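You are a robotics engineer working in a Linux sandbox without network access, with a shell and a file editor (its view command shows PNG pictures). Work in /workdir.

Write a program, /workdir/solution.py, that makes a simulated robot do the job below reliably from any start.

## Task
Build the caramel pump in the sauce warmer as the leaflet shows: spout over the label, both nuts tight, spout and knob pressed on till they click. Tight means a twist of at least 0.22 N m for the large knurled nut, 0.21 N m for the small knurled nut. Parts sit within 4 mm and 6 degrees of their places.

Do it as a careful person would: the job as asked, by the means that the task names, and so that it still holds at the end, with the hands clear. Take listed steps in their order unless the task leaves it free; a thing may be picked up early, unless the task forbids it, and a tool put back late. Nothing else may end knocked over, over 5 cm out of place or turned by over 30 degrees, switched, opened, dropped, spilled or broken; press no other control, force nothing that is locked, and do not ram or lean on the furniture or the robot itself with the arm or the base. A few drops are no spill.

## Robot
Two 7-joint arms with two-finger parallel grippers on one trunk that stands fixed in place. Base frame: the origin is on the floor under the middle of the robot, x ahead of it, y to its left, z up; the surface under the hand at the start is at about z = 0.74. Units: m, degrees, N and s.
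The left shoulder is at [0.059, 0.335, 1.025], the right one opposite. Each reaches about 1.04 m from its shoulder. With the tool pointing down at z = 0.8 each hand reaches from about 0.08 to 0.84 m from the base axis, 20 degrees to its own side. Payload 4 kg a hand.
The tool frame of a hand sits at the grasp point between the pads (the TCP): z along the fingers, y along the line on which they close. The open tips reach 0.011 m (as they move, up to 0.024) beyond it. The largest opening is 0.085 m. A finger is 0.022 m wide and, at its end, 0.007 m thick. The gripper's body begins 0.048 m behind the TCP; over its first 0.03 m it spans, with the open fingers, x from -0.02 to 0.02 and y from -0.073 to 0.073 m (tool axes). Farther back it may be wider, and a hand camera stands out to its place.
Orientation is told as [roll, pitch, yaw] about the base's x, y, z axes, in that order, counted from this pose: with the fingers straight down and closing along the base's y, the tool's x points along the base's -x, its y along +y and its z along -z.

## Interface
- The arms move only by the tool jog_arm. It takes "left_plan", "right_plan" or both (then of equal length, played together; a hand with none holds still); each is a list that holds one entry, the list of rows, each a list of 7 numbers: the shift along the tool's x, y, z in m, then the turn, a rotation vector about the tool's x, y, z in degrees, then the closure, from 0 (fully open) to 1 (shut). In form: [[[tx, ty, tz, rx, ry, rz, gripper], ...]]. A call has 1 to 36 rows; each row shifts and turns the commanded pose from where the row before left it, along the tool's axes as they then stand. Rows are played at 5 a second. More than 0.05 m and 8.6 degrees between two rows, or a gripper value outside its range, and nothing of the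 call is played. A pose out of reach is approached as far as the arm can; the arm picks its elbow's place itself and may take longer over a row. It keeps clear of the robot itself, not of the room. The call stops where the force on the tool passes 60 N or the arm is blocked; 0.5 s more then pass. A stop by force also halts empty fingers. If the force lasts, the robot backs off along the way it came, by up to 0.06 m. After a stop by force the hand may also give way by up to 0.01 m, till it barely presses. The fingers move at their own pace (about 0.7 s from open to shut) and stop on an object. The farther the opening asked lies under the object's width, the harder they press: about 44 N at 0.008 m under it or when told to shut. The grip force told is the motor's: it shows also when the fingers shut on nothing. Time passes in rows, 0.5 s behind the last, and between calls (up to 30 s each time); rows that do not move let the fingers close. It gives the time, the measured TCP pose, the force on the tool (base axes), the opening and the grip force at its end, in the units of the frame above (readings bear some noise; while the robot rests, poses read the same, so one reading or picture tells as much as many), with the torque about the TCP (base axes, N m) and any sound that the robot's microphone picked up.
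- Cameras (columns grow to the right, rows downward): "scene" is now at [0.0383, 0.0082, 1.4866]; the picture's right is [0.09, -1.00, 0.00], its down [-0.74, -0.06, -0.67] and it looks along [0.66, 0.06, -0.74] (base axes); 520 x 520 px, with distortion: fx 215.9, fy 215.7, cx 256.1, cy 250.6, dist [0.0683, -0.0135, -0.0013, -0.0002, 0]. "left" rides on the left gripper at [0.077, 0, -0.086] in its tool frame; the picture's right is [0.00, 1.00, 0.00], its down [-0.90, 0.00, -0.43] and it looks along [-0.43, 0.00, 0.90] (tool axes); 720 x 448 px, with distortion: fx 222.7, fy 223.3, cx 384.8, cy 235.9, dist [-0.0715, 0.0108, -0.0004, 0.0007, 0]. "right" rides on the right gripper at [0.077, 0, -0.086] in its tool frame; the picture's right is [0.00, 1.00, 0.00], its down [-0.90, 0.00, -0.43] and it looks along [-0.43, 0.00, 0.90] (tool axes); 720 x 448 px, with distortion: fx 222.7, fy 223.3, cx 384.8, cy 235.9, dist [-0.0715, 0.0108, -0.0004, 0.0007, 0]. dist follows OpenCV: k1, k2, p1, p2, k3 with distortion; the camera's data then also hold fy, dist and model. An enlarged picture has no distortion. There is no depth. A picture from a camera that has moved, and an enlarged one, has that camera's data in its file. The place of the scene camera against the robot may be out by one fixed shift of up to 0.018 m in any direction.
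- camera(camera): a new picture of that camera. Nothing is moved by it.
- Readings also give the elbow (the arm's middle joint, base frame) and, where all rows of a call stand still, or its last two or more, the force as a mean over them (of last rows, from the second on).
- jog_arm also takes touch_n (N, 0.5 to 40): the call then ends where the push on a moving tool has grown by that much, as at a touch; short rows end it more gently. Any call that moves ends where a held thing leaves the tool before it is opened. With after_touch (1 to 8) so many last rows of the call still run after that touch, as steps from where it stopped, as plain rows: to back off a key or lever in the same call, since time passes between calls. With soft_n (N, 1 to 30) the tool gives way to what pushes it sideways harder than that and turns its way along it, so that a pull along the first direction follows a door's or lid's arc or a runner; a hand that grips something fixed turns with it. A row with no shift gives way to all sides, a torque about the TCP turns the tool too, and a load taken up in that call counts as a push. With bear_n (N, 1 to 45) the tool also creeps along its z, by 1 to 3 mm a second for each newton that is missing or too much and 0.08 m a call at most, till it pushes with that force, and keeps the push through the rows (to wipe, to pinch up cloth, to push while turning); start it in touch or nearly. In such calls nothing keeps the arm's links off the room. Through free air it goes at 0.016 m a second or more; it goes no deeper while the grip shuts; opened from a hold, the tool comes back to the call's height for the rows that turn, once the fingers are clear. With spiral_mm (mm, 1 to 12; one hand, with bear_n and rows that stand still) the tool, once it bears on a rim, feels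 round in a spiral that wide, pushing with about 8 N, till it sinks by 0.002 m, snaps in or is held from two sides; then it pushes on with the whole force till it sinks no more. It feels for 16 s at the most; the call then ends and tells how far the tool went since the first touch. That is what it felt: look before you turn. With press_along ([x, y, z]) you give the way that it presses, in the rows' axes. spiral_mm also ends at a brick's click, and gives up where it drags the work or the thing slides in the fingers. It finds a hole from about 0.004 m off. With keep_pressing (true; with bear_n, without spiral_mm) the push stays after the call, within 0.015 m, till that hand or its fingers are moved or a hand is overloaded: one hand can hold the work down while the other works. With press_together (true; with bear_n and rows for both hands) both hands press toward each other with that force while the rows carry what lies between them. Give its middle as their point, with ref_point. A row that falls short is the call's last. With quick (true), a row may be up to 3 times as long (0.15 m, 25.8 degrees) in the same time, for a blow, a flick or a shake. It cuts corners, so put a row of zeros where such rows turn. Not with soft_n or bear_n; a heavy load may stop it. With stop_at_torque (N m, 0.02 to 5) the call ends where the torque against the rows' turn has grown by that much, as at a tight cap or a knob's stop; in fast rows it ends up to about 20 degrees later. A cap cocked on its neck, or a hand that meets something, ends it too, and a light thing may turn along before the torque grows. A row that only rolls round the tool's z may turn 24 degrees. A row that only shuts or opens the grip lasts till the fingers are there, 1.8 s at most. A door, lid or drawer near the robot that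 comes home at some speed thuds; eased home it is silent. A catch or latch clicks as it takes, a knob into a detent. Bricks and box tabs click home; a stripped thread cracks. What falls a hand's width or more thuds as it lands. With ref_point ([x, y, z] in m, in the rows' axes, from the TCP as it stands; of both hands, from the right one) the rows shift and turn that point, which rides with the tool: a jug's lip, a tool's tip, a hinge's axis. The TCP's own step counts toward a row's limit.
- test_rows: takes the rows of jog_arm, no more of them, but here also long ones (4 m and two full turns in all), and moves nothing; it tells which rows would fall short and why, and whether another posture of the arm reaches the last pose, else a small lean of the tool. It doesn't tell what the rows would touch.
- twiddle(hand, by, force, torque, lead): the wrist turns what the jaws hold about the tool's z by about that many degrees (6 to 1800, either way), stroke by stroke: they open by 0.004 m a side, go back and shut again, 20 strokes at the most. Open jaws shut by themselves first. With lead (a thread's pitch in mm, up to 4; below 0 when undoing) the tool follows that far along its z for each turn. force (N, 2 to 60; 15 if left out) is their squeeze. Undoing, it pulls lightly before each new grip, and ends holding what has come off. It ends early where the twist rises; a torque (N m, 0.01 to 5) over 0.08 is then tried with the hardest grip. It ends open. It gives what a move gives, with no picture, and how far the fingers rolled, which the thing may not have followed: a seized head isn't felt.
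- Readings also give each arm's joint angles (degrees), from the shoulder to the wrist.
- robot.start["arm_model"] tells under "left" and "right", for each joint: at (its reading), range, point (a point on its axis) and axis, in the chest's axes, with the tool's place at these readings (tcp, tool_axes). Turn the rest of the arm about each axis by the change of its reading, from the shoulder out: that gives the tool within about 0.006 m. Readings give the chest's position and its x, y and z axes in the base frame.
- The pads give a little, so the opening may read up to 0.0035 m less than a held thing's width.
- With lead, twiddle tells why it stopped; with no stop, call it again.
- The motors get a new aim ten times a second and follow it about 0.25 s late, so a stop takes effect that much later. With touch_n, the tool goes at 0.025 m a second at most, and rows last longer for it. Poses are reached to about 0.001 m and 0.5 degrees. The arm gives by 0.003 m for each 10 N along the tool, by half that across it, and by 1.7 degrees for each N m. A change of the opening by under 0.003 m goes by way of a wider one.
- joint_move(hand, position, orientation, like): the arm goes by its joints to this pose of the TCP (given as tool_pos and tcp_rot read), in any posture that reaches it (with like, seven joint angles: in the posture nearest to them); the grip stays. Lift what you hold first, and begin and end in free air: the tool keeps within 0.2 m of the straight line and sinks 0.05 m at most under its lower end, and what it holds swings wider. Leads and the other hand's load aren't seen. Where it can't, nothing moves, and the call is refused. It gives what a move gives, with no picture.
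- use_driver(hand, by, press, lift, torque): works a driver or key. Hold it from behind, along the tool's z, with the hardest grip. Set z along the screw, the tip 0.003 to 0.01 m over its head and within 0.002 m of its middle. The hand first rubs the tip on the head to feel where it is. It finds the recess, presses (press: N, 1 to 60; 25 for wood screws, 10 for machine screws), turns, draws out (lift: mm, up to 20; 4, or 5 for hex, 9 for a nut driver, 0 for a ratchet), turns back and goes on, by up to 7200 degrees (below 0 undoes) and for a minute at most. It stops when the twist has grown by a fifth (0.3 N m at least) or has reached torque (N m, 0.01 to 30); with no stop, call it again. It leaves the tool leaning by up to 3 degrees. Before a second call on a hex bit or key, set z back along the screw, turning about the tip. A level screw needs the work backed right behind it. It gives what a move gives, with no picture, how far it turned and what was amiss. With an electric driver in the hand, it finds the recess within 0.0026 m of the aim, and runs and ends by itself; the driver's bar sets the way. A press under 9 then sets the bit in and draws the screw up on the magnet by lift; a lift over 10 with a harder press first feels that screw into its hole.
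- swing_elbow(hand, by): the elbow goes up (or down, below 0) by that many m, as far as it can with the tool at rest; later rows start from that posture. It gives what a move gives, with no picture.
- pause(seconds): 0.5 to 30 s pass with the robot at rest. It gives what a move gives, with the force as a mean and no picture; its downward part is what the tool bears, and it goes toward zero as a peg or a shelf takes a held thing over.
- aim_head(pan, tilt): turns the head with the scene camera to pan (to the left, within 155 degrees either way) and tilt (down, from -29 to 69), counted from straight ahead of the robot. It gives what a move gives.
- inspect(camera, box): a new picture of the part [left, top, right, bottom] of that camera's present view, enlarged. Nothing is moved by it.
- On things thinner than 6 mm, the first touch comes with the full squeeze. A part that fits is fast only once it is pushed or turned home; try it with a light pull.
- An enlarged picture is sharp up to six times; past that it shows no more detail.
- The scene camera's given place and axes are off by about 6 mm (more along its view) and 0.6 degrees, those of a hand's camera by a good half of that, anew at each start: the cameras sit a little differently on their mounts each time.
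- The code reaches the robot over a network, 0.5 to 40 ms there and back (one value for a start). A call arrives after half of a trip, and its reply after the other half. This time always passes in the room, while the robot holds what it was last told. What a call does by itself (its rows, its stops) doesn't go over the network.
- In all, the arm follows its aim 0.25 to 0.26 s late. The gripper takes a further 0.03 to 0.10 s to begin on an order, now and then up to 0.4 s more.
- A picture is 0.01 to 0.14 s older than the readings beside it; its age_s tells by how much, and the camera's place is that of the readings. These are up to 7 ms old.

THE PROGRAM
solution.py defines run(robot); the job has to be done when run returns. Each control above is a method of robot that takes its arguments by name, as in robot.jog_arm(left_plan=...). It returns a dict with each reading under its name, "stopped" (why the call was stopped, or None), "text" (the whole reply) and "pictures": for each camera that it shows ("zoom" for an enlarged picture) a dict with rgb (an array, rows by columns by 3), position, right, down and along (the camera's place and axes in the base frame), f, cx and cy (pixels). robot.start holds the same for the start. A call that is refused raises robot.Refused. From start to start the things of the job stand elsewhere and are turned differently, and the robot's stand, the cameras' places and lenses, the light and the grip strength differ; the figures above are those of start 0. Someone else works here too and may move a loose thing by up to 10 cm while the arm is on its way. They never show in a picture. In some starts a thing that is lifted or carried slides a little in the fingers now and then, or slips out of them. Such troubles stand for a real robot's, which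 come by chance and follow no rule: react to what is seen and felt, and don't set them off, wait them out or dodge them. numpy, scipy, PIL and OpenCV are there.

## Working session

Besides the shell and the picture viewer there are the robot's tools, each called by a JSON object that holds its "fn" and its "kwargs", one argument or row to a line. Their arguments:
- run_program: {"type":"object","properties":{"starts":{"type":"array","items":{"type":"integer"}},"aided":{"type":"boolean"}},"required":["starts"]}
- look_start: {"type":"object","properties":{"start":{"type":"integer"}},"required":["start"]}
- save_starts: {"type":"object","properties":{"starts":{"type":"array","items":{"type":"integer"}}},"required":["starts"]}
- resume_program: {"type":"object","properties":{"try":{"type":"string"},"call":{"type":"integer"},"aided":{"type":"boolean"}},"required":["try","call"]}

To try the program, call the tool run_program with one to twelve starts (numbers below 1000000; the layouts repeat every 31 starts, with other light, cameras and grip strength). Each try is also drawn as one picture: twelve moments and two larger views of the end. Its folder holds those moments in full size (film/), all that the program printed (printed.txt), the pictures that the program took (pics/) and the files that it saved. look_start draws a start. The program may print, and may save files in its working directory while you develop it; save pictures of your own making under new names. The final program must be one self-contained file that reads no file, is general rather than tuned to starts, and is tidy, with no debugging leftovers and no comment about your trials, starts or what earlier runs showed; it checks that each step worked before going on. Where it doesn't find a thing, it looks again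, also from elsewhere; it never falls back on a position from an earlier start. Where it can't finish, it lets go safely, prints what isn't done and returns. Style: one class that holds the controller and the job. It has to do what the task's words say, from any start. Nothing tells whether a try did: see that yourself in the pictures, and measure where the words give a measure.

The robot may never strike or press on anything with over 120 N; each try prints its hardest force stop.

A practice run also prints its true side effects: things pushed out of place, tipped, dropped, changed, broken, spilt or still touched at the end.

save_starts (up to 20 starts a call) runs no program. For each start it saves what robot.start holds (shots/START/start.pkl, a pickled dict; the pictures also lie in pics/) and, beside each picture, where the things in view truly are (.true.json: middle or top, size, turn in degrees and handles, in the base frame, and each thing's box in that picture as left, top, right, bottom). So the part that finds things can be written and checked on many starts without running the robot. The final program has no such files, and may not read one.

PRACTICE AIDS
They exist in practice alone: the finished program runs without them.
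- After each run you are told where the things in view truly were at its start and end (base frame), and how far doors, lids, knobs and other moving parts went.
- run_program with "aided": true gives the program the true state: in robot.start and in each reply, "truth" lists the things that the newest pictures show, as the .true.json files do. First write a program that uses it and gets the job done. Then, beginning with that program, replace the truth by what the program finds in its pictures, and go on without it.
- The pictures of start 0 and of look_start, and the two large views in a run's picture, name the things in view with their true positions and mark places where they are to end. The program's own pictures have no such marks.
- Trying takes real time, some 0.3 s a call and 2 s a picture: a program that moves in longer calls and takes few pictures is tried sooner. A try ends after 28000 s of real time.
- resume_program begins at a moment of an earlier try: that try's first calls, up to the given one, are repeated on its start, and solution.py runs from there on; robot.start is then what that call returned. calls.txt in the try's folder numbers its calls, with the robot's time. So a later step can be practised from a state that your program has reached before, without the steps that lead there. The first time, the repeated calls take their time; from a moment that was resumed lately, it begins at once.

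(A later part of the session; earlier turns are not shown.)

```bash
cd /workdir && cat src/00_head.py src/10_models.py
```

```text
"""Builds the caramel pump in the sauce warmer, in the order of the leaflet.

Every thing has a small model made of boxes and cylinders.  The hand cameras find a thing by
matching its model's edges and colours; a planner then picks a hand and a grasp that suit both
the place where it lies and its seat, by way of the table where it has to be stood up or passed
to the other hand.  Lengths are in metres (the model tables in millimetres), angles in degrees,
and poses are 4 x 4 matrices in the base frame.
"""
from itertools import product
from types import SimpleNamespace

import cv2
import numpy as np
from scipy.ndimage import distance_transform_edt, gaussian_filter1d
from scipy.spatial import ConvexHull
from scipy.spatial.transform import Rotation

MM = 0.001
TABLE = 0.74
X, Y, Z = np.eye(3)
HANDS = ('left', 'right')
SIDE = {'left': 1, 'right': -1}
SHOULDER = np.array([0.06, 0.33, 1.025])
UPPER_ARM, FOREARM, WRIST_TO_TCP = 0.4208, 0.3143, 0.3095
JOINT_LIMITS = np.array([[-100, -30, -1, 9, -130, 15, -150], [75, 115, 1, 135, 130, 112, 150]])
FULL_OPENING = 0.085
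FINGERS_DOWN = np.diag([-1.0, 1.0, -1.0])
MAP_CORNER, MAP_CELLS = np.array([0.1, -0.9]), (1100, 1700)
WORK_AREA = np.array([[0.27, -0.76], [1.03, 0.62]])
SUPPORTS = ('warmer', 'drying board', 'cover', 'well', 'first collar', 'second collar')
BALLS = ('large ball', 'small ball')
HEAVY = ('well', 'body')
PIXELS_PER_METRE = 1500
SURE, LIKELY, FAINT = 0.55, 0.38, 0.15
RELAY_COST = 5


# ---------------------------------------------------------------------------------- geometry

def turn(vector):
    """Rotation matrix (or matrices) of a rotation vector in degrees."""
    return Rotation.from_rotvec(np.radians(vector)).as_matrix()


def angles(matrix):
    """Rotation vector in degrees of a rotation matrix."""
    return np.degrees(Rotation.from_matrix(matrix).as_rotvec())


def frame(origin=(0, 0, 0), rotation=np.eye(3)):
    origin, rotation = np.asarray(origin, float), np.asarray(rotation)
    pose = np.zeros(np.broadcast_shapes(origin.shape[:-1], rotation.shape[:-2]) + (4, 4))
    pose[..., :3, :3], pose[..., :3, 3], pose[..., 3, 3] = rotation, origin, 1
    return pose


def place(pose, points):
    """Points given in the pose's frame, in the frame around it."""
    return points @ np.swapaxes(pose[..., :3, :3], -1, -2) + pose[..., None, :3, 3]


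def shifted(pose, shift):
    return frame(pose[..., :3, 3] + shift, pose[..., :3, :3])


def backed(pose, distance):
    """A tool pose drawn back along its fingers."""
    return shifted(pose, -np.asarray(distance)[..., None] * pose[..., :3, 2])


def norm(vectors):
    return np.sqrt(dot(vectors, vectors))


def unit(vectors):
    return vectors / np.maximum(norm(vectors), 1e-12)[..., None]


def dot(a, b):
    return np.einsum('...i,...i', a, b)


def between(a, b):
    return np.degrees(np.arccos(np.clip(dot(unit(a), unit(b)), -1, 1)))


def swing(a, b):
    """Rotation vector of the shortest turn from direction a to direction b."""
    return unit(np.cross(a, b)) * between(a, b)[..., None]


def wrap(degrees):
    return (degrees + 180) % 360 - 180


def grid(*axes):
    return np.stack(np.meshgrid(*axes, indexing='ij'), -1).reshape(-1, len(axes))


def spread(low, high, step):
    return np.linspace(low, high, int(np.ceil(abs(high - low) / step - 1e-6)) + 1)


# ------------------------------------------------------------------------------------- solids

def box(x, y, z, colour=None):
    """A solid box from its three ranges in mm."""
    limits = np.sort([x, y, z]) * MM
    return SimpleNamespace(shape='box', pose=frame(limits.mean(1)), colour=colour,
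                           half=np.diff(limits)[:, 0] / 2)


def rod(start, end, radius, colour=None):
    """A solid cylinder between two points in mm."""
    start, end = np.array(start) * MM, np.array(end) * MM
    return SimpleNamespace(shape='rod', pose=frame((start + end) / 2, turn(swing(Z, end - start))),
                           half=np.array([radius * MM, radius * MM, norm(end - start) / 2]),
                           colour=colour)


def post(radius, low, high, colour=None, x=0):
    return rod((x, 0, low), (x, 0, high), radius, colour)


def sphere(radius, colour):
    return SimpleNamespace(shape='ball', pose=frame(radius * MM * Z), colour=colour,
                           half=np.full(3, radius * MM))


def tub(outer, inner, floor, height, colour):
    """The four walls and the floor of an open box, from its half sizes in mm."""
    (a, b), (c, d) = outer, inner
    return ([box((-c, c), (-d, d), (0, floor), colour)]
            + [box((s * c, s * a), (-b, b), (0, height), colour) for s in (-1, 1)]
            + [box((-a, a), (s * d, s * b), (0, height), colour) for s in (-1, 1)])


def moved(solids, pose):
    return [SimpleNamespace(**{**vars(solid), 'pose': pose @ solid.pose}) for solid in solids]


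def surface(solid, step):
    """Points on a solid's surface, about a step apart."""
    a, b, c = solid.half
    if solid.shape == 'box':
        points = grid(spread(-a, a, step), spread(-b, b, step), spread(-c, c, step))
        points = points[(np.abs(points) > solid.half - 1e-9).any(1)]
    else:
        rings = [(a, z) for z in spread(-c, c, step)]
        rings += [(r, z) for r in spread(0, a, step)[:-1] for z in (-c, c)]
        if solid.shape == 'ball':
            rings = [(a * np.sin(t), a * np.cos(t)) for t in spread(0, np.pi, 0.8)]
        points = np.array([(r * np.cos(t), r * np.sin(t), z) for r, z in rings
                           for t in spread(0, 2 * np.pi, min(0.53, step / max(r, 1e-6)))[1:]])
    return place(solid.pose, points)


def distance_to(solids, points):
    """How far each point is from the nearest solid; zero inside."""
    nearest = np.full(points.shape[:-1], np.inf)
    for solid in solids:
        local = np.abs((points - solid.pose[:3, 3]) @ solid.pose[:3, :3])
        if solid.shape == 'box':
            apart = norm(np.maximum(local - solid.half, 0))
        elif solid.shape == 'rod':
            apart = np.hypot(np.maximum(norm(local[..., :2]) - solid.half[0], 0),
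                             np.maximum(local[..., 2] - solid.half[2], 0))
        else:
            apart = np.maximum(norm(local) - solid.half[0], 0)
        nearest = np.minimum(nearest, apart)
    return nearest


def first_hit(solids, eyes, points, shrink=0.0):
    """Which solid each ray from an eye through a point meets first (-1 for none), and where:
    0 at the eye, 1 at the point."""
    which, where = np.full(points.shape[:-1], -1), np.full(points.shape[:-1], np.inf)
    for index, solid in enumerate(solids):
        half = solid.half - shrink
        if half.min() <= 0:
            continue
        start = (eyes - solid.pose[:3, 3]) @ solid.pose[:3, :3] / half
        ray = (points - eyes) @ solid.pose[:3, :3] / half + 1e-12
        curved = {'box': 0, 'rod': 2, 'ball': 3}[solid.shape]
        enter, leave = 0.0, np.inf
        for axis in range(curved, 3):
            middle, reach = -start[..., axis] / ray[..., axis], np.abs(1 / ray[..., axis])
            enter, leave = np.maximum(enter, middle - reach), np.minimum(leave, middle + reach)
        if curved:
            start, ray = start[..., :curved], ray[..., :curved]
            middle = -dot(start, ray) / dot(ray, ray)
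            reach = np.sqrt(np.maximum(middle ** 2 - (dot(start, start) - 1) / dot(ray, ray), 0))
            enter, leave = np.maximum(enter, middle - reach), np.minimum(leave, middle + reach)
        hit = (enter < leave) & (enter < where)
        which, where = np.where(hit, index, which), np.where(hit, enter, where)
    return which, where


def fingertip(opening):
    """How far the fingertips reach beyond the TCP at this opening."""
    return -0.0325 + np.sqrt(0.0571 ** 2 - (opening / 2 - 0.0055) ** 2)


def finger_solids(opening):
    half, tip = opening / 2 / MM, fingertip(opening) / MM
    return [box((-x, x), (s * (half + inner), s * (half + outer)), (tip - back, tip - front))
            for s in (-1, 1) for x, inner, outer, front, back in
            ((11, 0, 7.5, 0, 38), (8, 7, 14, 8, 38), (14, 0, 22, 37, 46), (14, 0, 32, 44, 56), (18, 0, 40, 56, 70))]


HAND_SOLIDS = [box((-20, 20), (-66, 66), (-95, -50)), post(44, -150, -70), post(47, -350, -150),
               box((40, 97), (-18, 18), (-125, -78)), box((20, 80), (-46, 46), (-185, -130)),
               box((-55, -30), (-22, 22), (-120, -80))]
CAMERA_MOUNT = frame((0.077, 0, -0.086), turn(-25.5 * Y) @ turn(90 * Z))


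# ------------------------------------------------------------------------------------- models
# An edge is a row of points, each with its direction and, for the flank of a round thing, the
# radius by which the outline stands off.

def line(start, end, radius=0):
    start, end = np.array(start, float), np.array(end, float)
    count = int(np.clip(norm(end - start) / 2.5, 2, 20))
    points = start + (np.arange(count)[:, None] + 0.5) / count * (end - start)
    return np.c_[points * MM, np.tile([*unit(end - start), radius * MM], (count, 1))]


def flanks(start, end, radius):
    return np.vstack([line(start, end, radius), line(end, start, radius)])


def ring(radius, z, x=0, y=0):
    around = spread(0, 2 * np.pi, max(0.16, 2 / radius))[1:]
    out = np.c_[np.cos(around), np.sin(around), 0 * around]
    return np.c_[(radius * out + [x, y, z]) * MM, np.cross(Z, out), 0 * around]


def drum(radius, low, high, x=0):
    return np.vstack([ring(radius, low, x), ring(radius, high, x),
                      flanks((x, 0, low), (x, 0, high), radius)])


def border(a, b, z, corner=2):
    """The four sides of a level rectangle, without its corners."""
    return np.vstack([line((s * a, s * (corner - b), z), (s * a, s * (b - corner), z)) for s in (1, -1)]
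                     + [line((s * (a - corner), s * b, z), (s * (corner - a), s * b, z)) for s in (1, -1)])


def globe(radius, z):
    edge = ring(radius, z)
    edge[:, :2], edge[:, 6] = 0, radius * MM
    return edge


def site(centre, width, depths, closing=Y, offsets=(0,), cost=0, hold='firm'):
    """A place for the pads, in mm: how far the fingertips may pass it (best first), the line
    along which they close, and how far off their middle it may lie.  Only a firm hold puts a part
    in; a makeshift one, or a light pinch with the very tips, serves to get it out of a corner."""
    return SimpleNamespace(centre=np.array(centre) * MM, width=width * MM, depths=depths,
                           closing=closing, offsets=offsets, cost=cost, hold=hold,
                           opening=(width + (4 if hold == 'pinch' else 8)) * MM)


def model(name, solids, edges, anchor, rests=((0, 0, 0),), symmetry=1, two_ended=False, sites=()):
    """A thing: its solids and edges, a point with a telling colour (and another when it lies), the
    turns in which it can rest, how many turns about z leave it the same, and where to take it."""
    points = np.vstack([surface(solid, max(0.005, solid.half.max() / 10)) for solid in solids])
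    size, centre = np.ptp(points, axis=0).max(), (points.min(0) + points.max(0)) / 2
    chance = np.random.default_rng(0)
    inner = [place(solid.pose, solid.half * chance.uniform(-0.55, 0.55, (90 // len(solids), 3)))
             for solid in solids]
    outer = points[chance.integers(len(points), size=120)]
    outer = outer + unit(chance.normal(size=outer.shape)) * (0.004 + size / 25)
    rests = [frame([*-(rotation @ anchor[0])[:2] * MM, -(points @ rotation[2]).min()], rotation)
             for rotation in turn(rests)]
    turns = frame(rotation=turn(np.arange(symmetry)[:, None] * 360 / symmetry * Z))
    if two_ended:
        turns = np.vstack([turns, turns @ frame(2 * centre, turn(180 * Y))])
    return SimpleNamespace(
        name=name, solids=solids, edges=np.vstack(edges), points=points, size=size, centre=centre,
        hulls=[surface(solid, 1) for solid in solids], probes=np.vstack([*inner, outer]),
        anchor=np.array(anchor[0]) * MM, anchor_colours=anchor[1:], rests=rests, symmetry=symmetry,
        turns=turns, sites=sites, sketches=None, choices=None, pose=None, last_seen=None, leads=[],
        missed_at=np.zeros(3), misses=0, dropped=False, may_lie=name in ('spout', 'plunger', 'spring'),
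        enough=LIKELY if name in ('spout', 'plunger', 'spring', *BALLS) else SURE)


ROUND = 24
ANY_WAY_UP = ((0, 0, 0), (0, 90, 0), (0, 180, 0))
ASIDE = (0, -5, 5)


def nut(name, radius, bore, thread):
    return model(name, [post(radius, 0, 18, 'steel'), post(bore, 17, 18.1), post(thread, -0.1, 1)],
                 [ring(radius - 1, 18), ring(bore, 18), ring(radius - 1, 0), ring(thread, 0),
                  flanks((0, 0, 1), (0, 0, 17), radius)],
                 ((0, 0, 9), 'steel'), ANY_WAY_UP, ROUND,
                 sites=[site((0, 0, 9), 2 * radius - 1, (7, 5, 3, 1), offsets=ASIDE)])


def ball(name, radius):
    return model(name, [sphere(radius, 'shiny')], [globe(0.95 * radius, radius)],
                 ((0, 0, radius), 'shiny'), symmetry=ROUND,
                 sites=[site((0, 0, radius), 2 * radius, (radius - 2, 3.5, 2.5), offsets=ASIDE)]
                 + [site((0, 0, radius), 2 * radius, depths, turn(slope * X) @ Y, ASIDE, 3, 'pinch')
                    for slope, depths in ((0, (2.5,)), (10, (2.5,)), (19, (1.5,)))])


def collar(name):
    return model(name, [post(12, 0, 12, 'yellow'), post(6.75, -0.1, 12.1)],
                 [drum(12, 0, 12), ring(6.75, 0), ring(6.75, 12)],
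                 ((0, 0, 6), 'yellow'), ANY_WAY_UP[:2], ROUND, True,
                 [site((0, 0, 6), 24, (4, 2.5, 1), offsets=ASIDE)])


def leaflet():
    lean = frame((-0.0955, 0, 0), turn(28 * Y))
    sheet = [box((0, 3), (-210, 210), (z, z + 30), 'other') for z in range(0, 300, 30)]
    rim = np.vstack([line((0, -210, z), (0, 210, z)) for z in (0, 300)]
                    + [line((0, y, 0), (0, y, 300)) for y in (-210, 210)])
    return model('leaflet', moved(sheet, lean)
                 + [box((-96, 96), (-210, 210), (0, 3), 'other'), box((40, 80), (-150, 150), (3, 230))],
                 [np.c_[place(lean, rim[:, :3]), rim[:, 3:6] @ lean[:3, :3].T, rim[:, 6]],
                  border(96, 210, 2.4)], ((0, 0, 0), 'other'))


def catalogue():
    """All things on the table, the ones that are easiest to tell first."""
    cups = ((-110, 7.5, 4.9, 22), (-60, 6, 3.3, 22), (-5, 8, 8, 26), (50, 16.5, 13, 19), (110, 10, 6.9, 26))
    bends = ((0, 0, 23), (0, 0, 56.2), (-73.4, 0, 56.2), (-84.4, 0, 37.7))
    return [
        leaflet(),
        model('warmer',
              tub((100, 65), (66.5, 29.5), 12, 80, 'steel')
              + [box((-11, 11), (s * 65, s * 87), (0, 8), 'steel') for s in (-1, 1)]
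              + [rod((0, y, 8), (0, y, 10.5), 4.5) for y in (-77, 77)],
              [border(99.4, 62.9, 80, 12), border(68, 31, 80, 6), *(ring(4.3, 10.5, 0, y) for y in (-77, 77))],
              ((83, 0, 80), 'steel')),
        model('drying board',
              [box((-135, 135), (-35, 35), (0, 8), 'white')]
              + [post(radius, 8, top, x=x) for x, radius, _, top in cups],
              [border(135.5, 35.5, 6.5)] + [ring(r, top, x) for x, *radii, top in cups for r in set(radii)],
              ((-32, 0, 8), 'white')),
        model('well', tub((65, 28), (62.8, 25.8), 4, 94, 'cream'),
              [border(65, 28, 94, 6), border(62.8, 25.8, 94, 6), border(65, 28, 0, 6)]
              + [line((x, y, 4), (x, y, 90)) for x in (-64, 64) for y in (-27, 27)],
              ((0, 0, 47), 'cream'), ((0, 0, 0), (90, 0, 0), (0, 90, 0), (180, 0, 0)), 2,
              sites=[site((0, 0, 84), 56, (12, 8, 3)), site((0, 0, 12), 56, (8,), cost=1),
                     *(site((45, 0, z), 56, (10,), cost=3) for z in (15, 47, 80)),
                     site((63.9, 0, 86), 2.2, (10, 5), X, cost=6)]),
        model('cover',
              [box((-65, 65), (-28, 28), (0, 10), 'black'), post(17.4, -0.1, 10.1, x=28),
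               post(11.5, -0.1, 10.1, x=-36)],
              [border(65, 28, 10), border(65, 28, 0), ring(17.4, 10, 28), ring(11.5, 10, -36)],
              ((-7, 0, 5), 'black'),
              sites=[site((x, 0, 5), 56, (3.5, 2, 0), cost=cost) for x, cost in ((-8, 0), (-14, 1), (4, 1))]),
        model('body',
              [box((-61, 61), (-24, 24), (0, 10), 'steel'),
               post(15.5, 10, 113, 'mirror', 28), post(20, 87, 91, x=28), post(17, 91, 110, x=28),
               post(9.7, 10, 113, 'mirror', -36), post(14.5, 87, 91, x=-36), post(11, 91, 110, x=-36)],
              [border(61, 24, 10, 7), border(61, 24, 0, 7), ring(15.5, 113, 28), ring(13.7, 113, 28),
               ring(9.7, 113, -36), ring(8.3, 113, -36), flanks((28, 0, 12), (28, 0, 86), 15.5),
               flanks((-36, 0, 12), (-36, 0, 86), 9.7)],
              ((-6, 0, 5), 'steel'), ((0, 0, 0), (93, 0, 0), (-93, 0, 0)),
              sites=[site((28, 0, 104), 33.5, (8, 5, 2), X), site((28, 0, 55), 31, (10, 5), X, cost=2)]),
        model('knob', [post(19, 0, 24, 'brown'), post(5, -0.1, 1)],
              [ring(19, 19), ring(18.7, 1), ring(5, 0), ring(4.5, 0), flanks((0, 0, 2), (0, 0, 19), 18.8)],
              ((0, 0, 12), 'brown'), ANY_WAY_UP, ROUND,
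              sites=[site((0, 0, 12), 37.5, (9, 6, 3), offsets=ASIDE)]),
        collar('first collar'),
        collar('second collar'),
        model('spout',
              [post(7, 0, 20, 'steel'), post(7.3, 4.5, 7.5, 'red'), post(10.5, 20, 23)]
              + [rod(a, b, 6.4, 'steel') for a, b in zip(bends, bends[1:])],
              [ring(7.6, 4), ring(7.6, 7.3), ring(10.8, 19.8), ring(10.8, 23.2), ring(4.5, 0),
               flanks((0, 0, 8), (0, 0, 19), 7.5), flanks((0, 0, 25), (0, 0, 46), 6.4),
               flanks((-11, 0, 56.2), (-66, 0, 56.2), 6.4), flanks((-77, 0, 50.1), bends[3], 6.4)],
              ((0, 0, 6), 'red'), ((97, 0, 0), (-97, 0, 0)),
              sites=[site((x, 0, 56.2), 12.8, (5, 4, 3), turn(slope * X) @ Z, ASIDE, cost)
                     for x, cost in ((-26, 0), (-38, 2), (-52, 5)) for slope in (-7, 0, 7)]
              + [site(centre, width, (4, 2), turn(slant * Y) @ turn(slope * Z) @ X, ASIDE, 5, 'makeshift')
                 for centre, width, slant in (((0, 0, 7), 14.6, 0), ((-82, 0, 41.7), 12.8, 30.7))
                 for slope in (-10, 0, 10)]),
        model('plunger',
              [post(12.5, 0, 12, 'white'), post(12.7, 4, 8, 'red'), post(5, 12, 76, 'mirror'),
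               post(3.8, 76, 88, 'mirror')],
              [drum(12.5, 0, 12), ring(12.6, 4), ring(12.6, 8), ring(3.8, 88),
               flanks((0, 0, 14), (0, 0, 75), 5), flanks((0, 0, 77), (0, 0, 87), 3.8)],
              ((0, 0, 6), 'steel', 'red'), ((0, 0, 0), (0, 96.5, 0)), ROUND,
              sites=[site((0, 0, 66), 10, (12, 6, 3.5, 2), offsets=ASIDE),
                     site((0, 0, 46), 10, (6, 4, 2), offsets=ASIDE, cost=1),
                     site((0, 0, 6), 25, (4, 1), offsets=ASIDE, cost=2),
                     site((9, 0, 6), 12, (1.5,), Z, ASIDE, 4, 'makeshift')]),
        nut('large nut', 22, 6.25, 17),
        nut('small nut', 15.5, 8.15, 11),
        model('spring', [post(12, 0, 55, 'shiny'), post(8, -0.1, 55.1)],
              [drum(11.7, 0.5, 54.5), ring(9.7, 0.5), ring(9.7, 54.5)],
              ((0, 0, 27.5), 'shiny'), ANY_WAY_UP[:2], ROUND, True,
              [site((0, 0, 44), 24, (9, 5, 2), offsets=ASIDE), site((0, 0, 27.5), 55, (8, 4), Z, cost=4)]),
        ball('large ball', 9),
        ball('small ball', 6.5),
    ]


def step(part, base, offset, entry, release, seat, pressed=False):
    return SimpleNamespace(part=part, base=base, offset=offset * MM, entry=TABLE + entry * MM,
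                           release=TABLE + release * MM, seat=TABLE + seat * MM, pressed=pressed)


# The leaflet: each part, what it goes on and how far along that, and the heights of its foot
# over the table where it enters, where it is let go and where it ends.
STEPS = [step('well', 'warmer', 0, 80, 12, 12), step('body', 'well', 0, 106, 16, 16),
         step('small ball', 'body', -36, 129, 129, 25), step('large ball', 'body', 28, 129, 129, 26),
         step('spring', 'body', 28, 129, 101, 46), step('plunger', 'body', 28, 129, 101, 101),
         step('cover', 'body', 0, 129, 120, 107),
         step('small nut', 'body', -36, 129, 124, 124), step('large nut', 'body', 28, 129, 124, 124),
         step('spout', 'small nut', 0, 135, 115, 115, pressed=True),
         step('first collar', 'plunger', 0, 189, 172, 135),
         step('second collar', 'plunger', 0, 189, 172, 147),
         step('knob', 'plunger', 0, 189, 178, 178, pressed=True)]
OVER_THE_ROD = ('cover', 'large nut')
# Parts that end deep in a tube: how far from the axis they glint, the tube's bore, and the least
# brightness of the glint against the tube's wall.
GLINTS = {'small ball': (1.5, 8.3, 0.35), 'large ball': (1.5, 13.7, 0.45), 'spring': (10.6, 13.7, 1.15)}
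NUT_TIGHT, NUT_TORQUE, NUT_PITCH = TABLE + 117 * MM, 0.3, 2.4
TILTS = np.r_[-165:-60:15, -60:60:10, 60:181:15]


def grasps(thing):
    """All tool poses in a thing's frame that take it by a site without touching it elsewhere,
    with the site, the cost and the length of the straight approach of each."""
    found = []
    for spot in thing.sites:
        ahead = unit(np.cross(spot.closing, X if abs(spot.closing[0]) < 0.5 else Y))
        sides = (1,) if thing.symmetry == ROUND else (1, -1)
        side, tilt, rank, offset = grid(sides, TILTS, range(len(spot.depths)), spot.offsets).T
        closing = side[:, None] * spot.closing
        along = turn(tilt[:, None] * spot.closing) @ ahead
        axes = np.stack([np.cross(closing, along), closing, along], -1)
        short = fingertip(spot.width) - np.array(spot.depths)[rank] * MM
        poses = frame(spot.centre - along * short[:, None] + axes[..., 0] * offset[:, None] * MM, axes)
        points = place(np.linalg.inv(poses), thing.points)
        hand = finger_solids(spot.opening) + HAND_SOLIDS
        clear = distance_to(hand, points).min(1) > 0.3 * (spot.opening - spot.width)
        clear &= distance_to(finger_solids(spot.width + 2 * MM), points).min(1) > 0
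        nearest = np.where(norm(points[..., :2]) < 0.035, points[..., 2], 1).min(1)
        approach = np.clip(fingertip(spot.width) - nearest + 0.012, 0.03, 0.07)
        cost = spot.cost + 0.5 * rank + 0.1 * np.abs(offset)
        found += [SimpleNamespace(pose=poses[i], site=spot, cost=cost[i], approach=approach[i])
                  for i in np.flatnonzero(clear)]
    return found


# Colours as logarithms of red over green, blue over green and brightness, once the table is
# brought to its usual blue: the middle and the spread of each, and the same in a glare.
COLOURS = {'table': ((-0.26, 0.28, 0), (0.19, 0.19, 9)), 'steel': ((0, 0, 0), (0.17, 0.17, 9)),
           'white': ((0, 0, 0.7), (0.14, 0.14, 0.55)), 'black': ((0, 0, -0.7), (0.18, 0.18, 0.7)),
           'cream': ((0.08, -0.22, 0), (0.12, 0.15, 9)), 'yellow': ((0.15, -1.0, 0), (0.25, 0.6, 9)),
           'brown': ((0.43, -0.3, 0), (0.25, 0.33, 9)), 'red': ((0.8, -0.35, 0), (0.5, 0.5, 9)),
           'mirror': ((-0.08, 0.08, 0), (0.25, 0.25, 9))}
BLEACHED = {'yellow': ((0.03, -0.42, 0.5), (0.17, 0.32, 0.35)), 'cream': ((0, -0.05, 0.6), (0.12, 0.15, 0.35))}
CHANNELS = [*COLOURS, 'other', 'shiny']
EDGE, DIRECTIONS = len(CHANNELS), 8
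SIGHT_LINES = unit(np.array([p for p in grid(*[range(-3, 4)] * 3) if np.abs(p).max() == 3], float))


def likeness(shades, middle, width):
    return 1 / (1 + norm((shades - np.float32(middle)) / np.float32(width)) ** 6)


def outline(thing, eyes):
    """A thing's edge points as seen from each eye in its own frame, and which of them show."""
    centres, tangents, radii = np.split(thing.edges, [3, 6], axis=1)
    points = centres + radii * unit(np.cross(tangents, eyes[:, None] - centres))
    return points, first_hit(thing.solids, eyes[:, None], points, 0.7 * MM)[1] > 1


def templates(thing, eyes):
    """What each eye in a thing's frame should see: points, the direction of the edge at each
    (if it is one), and the channel that should answer there, with the hidden ones (-1) last."""
    points, shown = outline(thing, eyes)
    tangents = np.broadcast_to(thing.edges[:, 3:6], points.shape)
    shown &= norm(np.cross(tangents, unit(points - eyes[:, None]))) > 0.25
    probes = np.broadcast_to(thing.probes, (len(eyes), *thing.probes.shape))
    colours = np.array([CHANNELS.index(s.colour) if s.colour else -1 for s in thing.solids] + [0])
    met = colours[first_hit(thing.solids, eyes[:, None], probes)[0]]
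    met[(first_hit(thing.solids, eyes[:, None], probes, -2 * MM)[0] >= 0) & (met == 0)] = -1
    channels = np.hstack([np.where(shown, EDGE, -1), met])
    order = np.argsort((channels < 0) + np.arange(channels.shape[1]) * 0.618 % 1)
    rows = np.arange(len(eyes))[:, None]
    return (np.float32(np.hstack([points, probes]))[rows, order],
            np.float32(np.hstack([tangents, 0 * probes]))[rows, order], channels[rows, order])
```

```bash
cd /workdir && cat src/20_motion.py
```

```text
class PumpBuilder:
    """The controller of the two arms and the job that they do."""

    def __init__(self, robot):
        self.robot = robot
        self.readings = robot.start
        self.aim = {hand: self.pose(hand) for hand in HANDS}
        self.opening = dict.fromkeys(HANDS, FULL_OPENING)
        self.lens = {hand: robot.start['pictures'][hand] for hand in HANDS}
        self.mount_error = {hand: np.eye(4) for hand in HANDS}
        self.hand_points = np.vstack([surface(solid, 0.016) for solid in HAND_SOLIDS])
        self.cast = {}
        self.table_sides = None
        self.things = {thing.name: thing for thing in catalogue()}
        self.built = []
        self.failed_grasps = []
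        self.held = None
        self.active = None
        self.snapped = False

    # ------------------------------------------------------------------------------ moving

    def call(self, control, **arguments):
        reply = getattr(self.robot, control)(**arguments)
        if 'left_tool_pos' in reply:
            self.readings = reply
        self.snapped |= any(sound in str(reply.get('heard')) for sound in ('snap', 'click'))
        return reply

    def pose(self, hand):
        rotation = Rotation.from_euler('xyz', self.readings[f'{hand}_tcp_rot'], degrees=True)
        return frame(self.readings[f'{hand}_tool_pos'], rotation.as_matrix() @ FINGERS_DOWN)

    def gap(self, hand):
        return self.readings[f'{hand}_opening']

    def follow(self, hand, poses, step=0.04, still=0, **options):
        """Move straight from pose to pose; True if the hand got to the last one."""
        closure = float(np.clip(1 - self.opening[hand] / FULL_OPENING, 0, 1))
        rows, last = [], self.aim[hand]
        for pose in poses:
            shift, spin = pose[:3, 3] - last[:3, 3], angles(last[:3, :3].T @ pose[:3, :3])
            count = max(1, int(np.ceil(max(norm(shift) / step, norm(spin) / 8) - 1e-6)))
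            for i in range(count):
                axes = last[:3, :3] @ turn(spin * i / count)
                rows.append([*(shift @ axes / count).tolist(), *(spin / count).tolist(), closure])
            last = pose
        rows += [[0.0] * 6 + [closure]] * still
        for first in range(0, len(rows), 36):
            reply = self.call('jog_arm', **{f'{hand}_plan': [rows[first:first + 36]]}, **options)
            self.check_hold(hand)
            upset = reply['stopped'] or any('out of reach' in key for key in reply)
            if upset:
                break
        now = self.pose(hand)
        arrived = (not upset and norm(now[:3, 3] - last[:3, 3]) < 0.009
                   and norm(angles(now[:3, :3].T @ last[:3, :3])) < 2.5)
        self.aim[hand] = last if arrived and 'bear_n' not in options else now
        return arrived

    def check_hold(self, hand):
        """Break off if the held thing has just left the fingers; its place is then unknown."""
        thing, lost = self.held, 'left the tool' in str(self.readings['stopped'])
        if thing and (lost or self.gap(hand) < thing.least_gap):
            thing.last_seen = place(self.pose(hand) @ thing.grip, thing.centre[None])[0]
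            thing.pose, thing.dropped, thing.may_lie = None, True, True
            self.held, self.aim[hand] = None, self.pose(hand)
            self.set_fingers(hand, thing.grip_opening)
            raise InterruptedError(f'The {thing.name} slipped out of the fingers.')

    def settle(self, hand, goal, tolerance=0.0006):
        """Go slowly to a near pose, and correct until the hand is that close across z."""
        for _ in range(7):
            if not self.follow(hand, [goal], step=0.008, still=1):
                return False
            now = self.pose(hand)
            error, spin = now[:3, 3] - goal[:3, 3], angles(now[:3, :3] @ goal[:3, :3].T)
            if norm(error[:2]) < tolerance and abs(error[2]) < 0.0012 and norm(spin) < 0.5:
                break
            self.aim[hand] = frame(goal[:3, 3] + 0.4 * error, turn(0.7 * spin) @ goal[:3, :3])
        return True

    def set_fingers(self, hand, opening):
        self.opening[hand] = opening
        self.follow(hand, [self.aim[hand]])

    def joints(self, hand, poses):
        """Joint angles that reach these poses with the elbow up, and whether the arm can."""
        mirror = np.array([1, SIDE[hand], 1])
        along, across = poses[..., :3, 2] * mirror, poses[..., :3, 1] * mirror * SIDE[hand]
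        reach = poses[..., :3, 3] * mirror - WRIST_TO_TCP * along - SHOULDER
        azimuth = np.arctan2(reach[..., 1], reach[..., 0])
        cosine = (dot(reach, reach) - UPPER_ARM ** 2 - FOREARM ** 2) / (2 * UPPER_ARM * FOREARM)
        elbow = np.arccos(np.clip(cosine, -1, 1))
        shoulder = (np.arctan2(norm(reach[..., :2]), reach[..., 2])
                    - np.arctan2(FOREARM * np.sin(elbow), UPPER_ARM + FOREARM * np.cos(elbow)))
        out = np.stack([np.cos(azimuth), np.sin(azimuth), 0 * azimuth], -1)
        slope = (shoulder + elbow)[..., None]
        forearm = np.sin(slope) * out + np.cos(slope) * Z
        hinge, bend = np.cross(Z, out), unit(np.cross(forearm, along))
        twist = np.arctan2(dot(np.cross(hinge, bend), forearm), dot(hinge, bend))
        roll = np.arctan2(dot(np.cross(bend, -across), along), dot(bend, -across))
        joints = np.degrees(np.stack([-azimuth, shoulder, 0 * elbow, elbow, twist,
                                      np.radians(between(forearm, along)), roll], -1))
        within = ((joints > JOINT_LIMITS[0]) & (joints < JOINT_LIMITS[1])).all(-1)
        return joints, within & (norm(poses[..., :2, 3]) > 0.28)

    @staticmethod
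    def least_bend(joints):
        """The bend left in the wrist should the elbow swing round; at zero the wrist flips over."""
        elbow, twist, bend = np.radians(np.moveaxis(joints[..., 3:6], -1, 0))
        cone = np.arctan2(UPPER_ARM * np.sin(elbow), FOREARM + UPPER_ARM * np.cos(elbow))
        cosine = np.cos(cone) * np.cos(bend) - np.sin(cone) * np.sin(bend) * np.cos(twist)
        return np.degrees(np.arccos(cosine) - cone)

    def height_map(self, margin, without=()):
        """The top of whatever stands within the margin of each millimetre of the table."""
        tops = []
        for thing in self.things.values():
            if thing.pose is not None and thing is not self.held and thing.name not in without:
                for points in thing.hulls:
                    points = place(thing.pose, points)
                    tops.append((points[:, 2].max(), (points[:, 1::-1] - MAP_CORNER[::-1]) / MM))
        heights = np.full(MAP_CELLS, TABLE, np.float32)
        for top, outline in sorted(tops, key=lambda item: item[0]):
            outline = cv2.convexHull(np.round(outline).astype(np.int32))
            cv2.fillConvexPoly(heights, outline, float(top))
            cv2.polylines(heights, [outline], True, float(top), 2 * round(margin / MM) + 1)
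        return heights

    @staticmethod
    def clearance(heights, points):
        """How far each set of points stays above a height map, or above each of several."""
        cells = np.rint((points[..., :2] - MAP_CORNER) / MM).astype(int)
        cells = np.clip(cells, 0, np.array(MAP_CELLS) - 1)
        return (points[..., 2] - heights[..., cells[..., 0], cells[..., 1]]).min(-1)

    @staticmethod
    def finger_points(opening):
        return np.vstack([surface(solid, 0.008) for solid in finger_solids(opening)])

    def route(self, hand, goal, margin):
        """Poses from the hand's aim to the goal that pass over or by everything, or None."""
        start = self.aim[hand]
        points = [self.hand_points, self.finger_points(self.gap(hand))]
        if self.held:
            points.append(place(self.held.grip, self.held.points))
        points, heights = np.vstack(points), self.height_map(margin)
        a, b = start[:3, 3], goal[:3, 3]
        lean = swing(start[:3, 2], goal[:3, 2])
        twist = angles((turn(lean) @ start[:3, :3]).T @ goal[:3, :3])[2]
        roll = self.joints(hand, start)[0][6]
        roll += 360 * round((self.readings[f'{hand}_joint angles'][6] - roll) / 360)
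        rolled = self.joints(hand, goal)[0][6] - roll
        twist += 360 * round((SIDE[hand] * rolled - twist) / 360)
        inward = unit((SHOULDER * [1, SIDE[hand], 1] - (a + b) / 2) * [1, 1, 0])
        aside = unit(np.cross(Z, b - a))
        floor = min(a[2], b[2]) if self.held else max(min(a[2], b[2]), TABLE + 0.15)
        best = None
        detours = 0 * Z, 0.08 * inward, -0.1 * inward, 0.2 * inward, 0.12 * aside, -0.12 * aside
        for detour, pace in product(detours, (0, 0.9, -0.9)):
            length = norm((b - a)[:2]) + 1.5 * norm(detour)
            count = int(max(length / 0.03, (abs(twist) + norm(lean)) / 7.5)) + 1
            share = np.linspace(0, 1, 3 * count + 1)[:, None]
            leaned = share + pace * share * (1 - share)
            poses = frame(a + share * (b - a) + np.sin(np.pi * share) * detour,
                          turn(leaned * lean) @ start[:3, :3] @ turn(share * twist * Z))
            needed = poses[:, 2, 3] + 0.015 - self.clearance(heights, place(poses, points))
            needed = np.array([needed[max(0, 3 * i - 2):3 * i + 3].max() for i in range(count + 1)])
            needed[[0, -1]] = np.maximum(needed[[0, -1]], [a[2], b[2]])
            poses = poses[::3]
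            apart = norm(poses[:, None, :2, 3] - poses[None, :, :2, 3])
            needed = (needed - 1.2 * apart).max(1)
            for rank, lowest in enumerate((floor, max(a[2], b[2]), min(floor, TABLE + 0.1), TABLE)):
                poses[:, 2, 3] = np.maximum(needed, lowest)
                joints = self.joints(hand, poses)[0]
                if joints[:, 3].min() > 5 and joints[:, 5].max() < 116:
                    beyond = np.maximum(JOINT_LIMITS[0] - joints, joints - JOINT_LIMITS[1])
                    awkward = max(0, beyond.max(), 10 - self.least_bend(joints).min())
                    climb = max(0, needed.max() - max(a[2], b[2], floor))
                    cost = 1.5 * norm(detour) + 0.01 * abs(pace) + 0.02 * (rank + awkward) + 2 * climb
                    if best is None or cost < best[0]:
                        best = cost, [*poses.copy(), goal]
            if best and best[0] < 0.05 + 1.5 * norm(detour):
                break

    def travel(self, hand, goal):
        """Take a hand to a pose in free air, with the other arm out of the way."""
        if self.active not in (None, hand):
            self.park(self.active)
        if not self.held and self.readings[f'{hand}_joint angles'][5] < -5:
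            self.park(hand, afresh=True)
        self.active = hand
        for _ in range(2):
            path = self.route(hand, goal, 0.012) or self.route(hand, goal, 0.004)
            if path is None:
                return False
            if self.follow(hand, path, step=0.03 if self.held else 0.045, still=1):
                return True
            if self.readings['stopped']:
                return False
        return False

    def park(self, hand, afresh=False):
        """Draw an arm back to its own side, and give it its usual posture again."""
        rest = frame((0.33, 0.56 * SIDE[hand], 1.08), turn(180 * Z) @ FINGERS_DOWN)
        self.active = None
        if afresh or not self.travel(hand, rest):
            self.follow(hand, [shifted(self.aim[hand], max(0, 1.08 - self.aim[hand][2, 3]) * Z)])
            self.call('joint_move', hand=hand, position=rest[:3, 3].tolist(),
                      orientation=[0, 0, 180], like=self.joints(hand, rest)[0].tolist())
            self.aim[hand] = self.pose(hand)
        self.active = None
```

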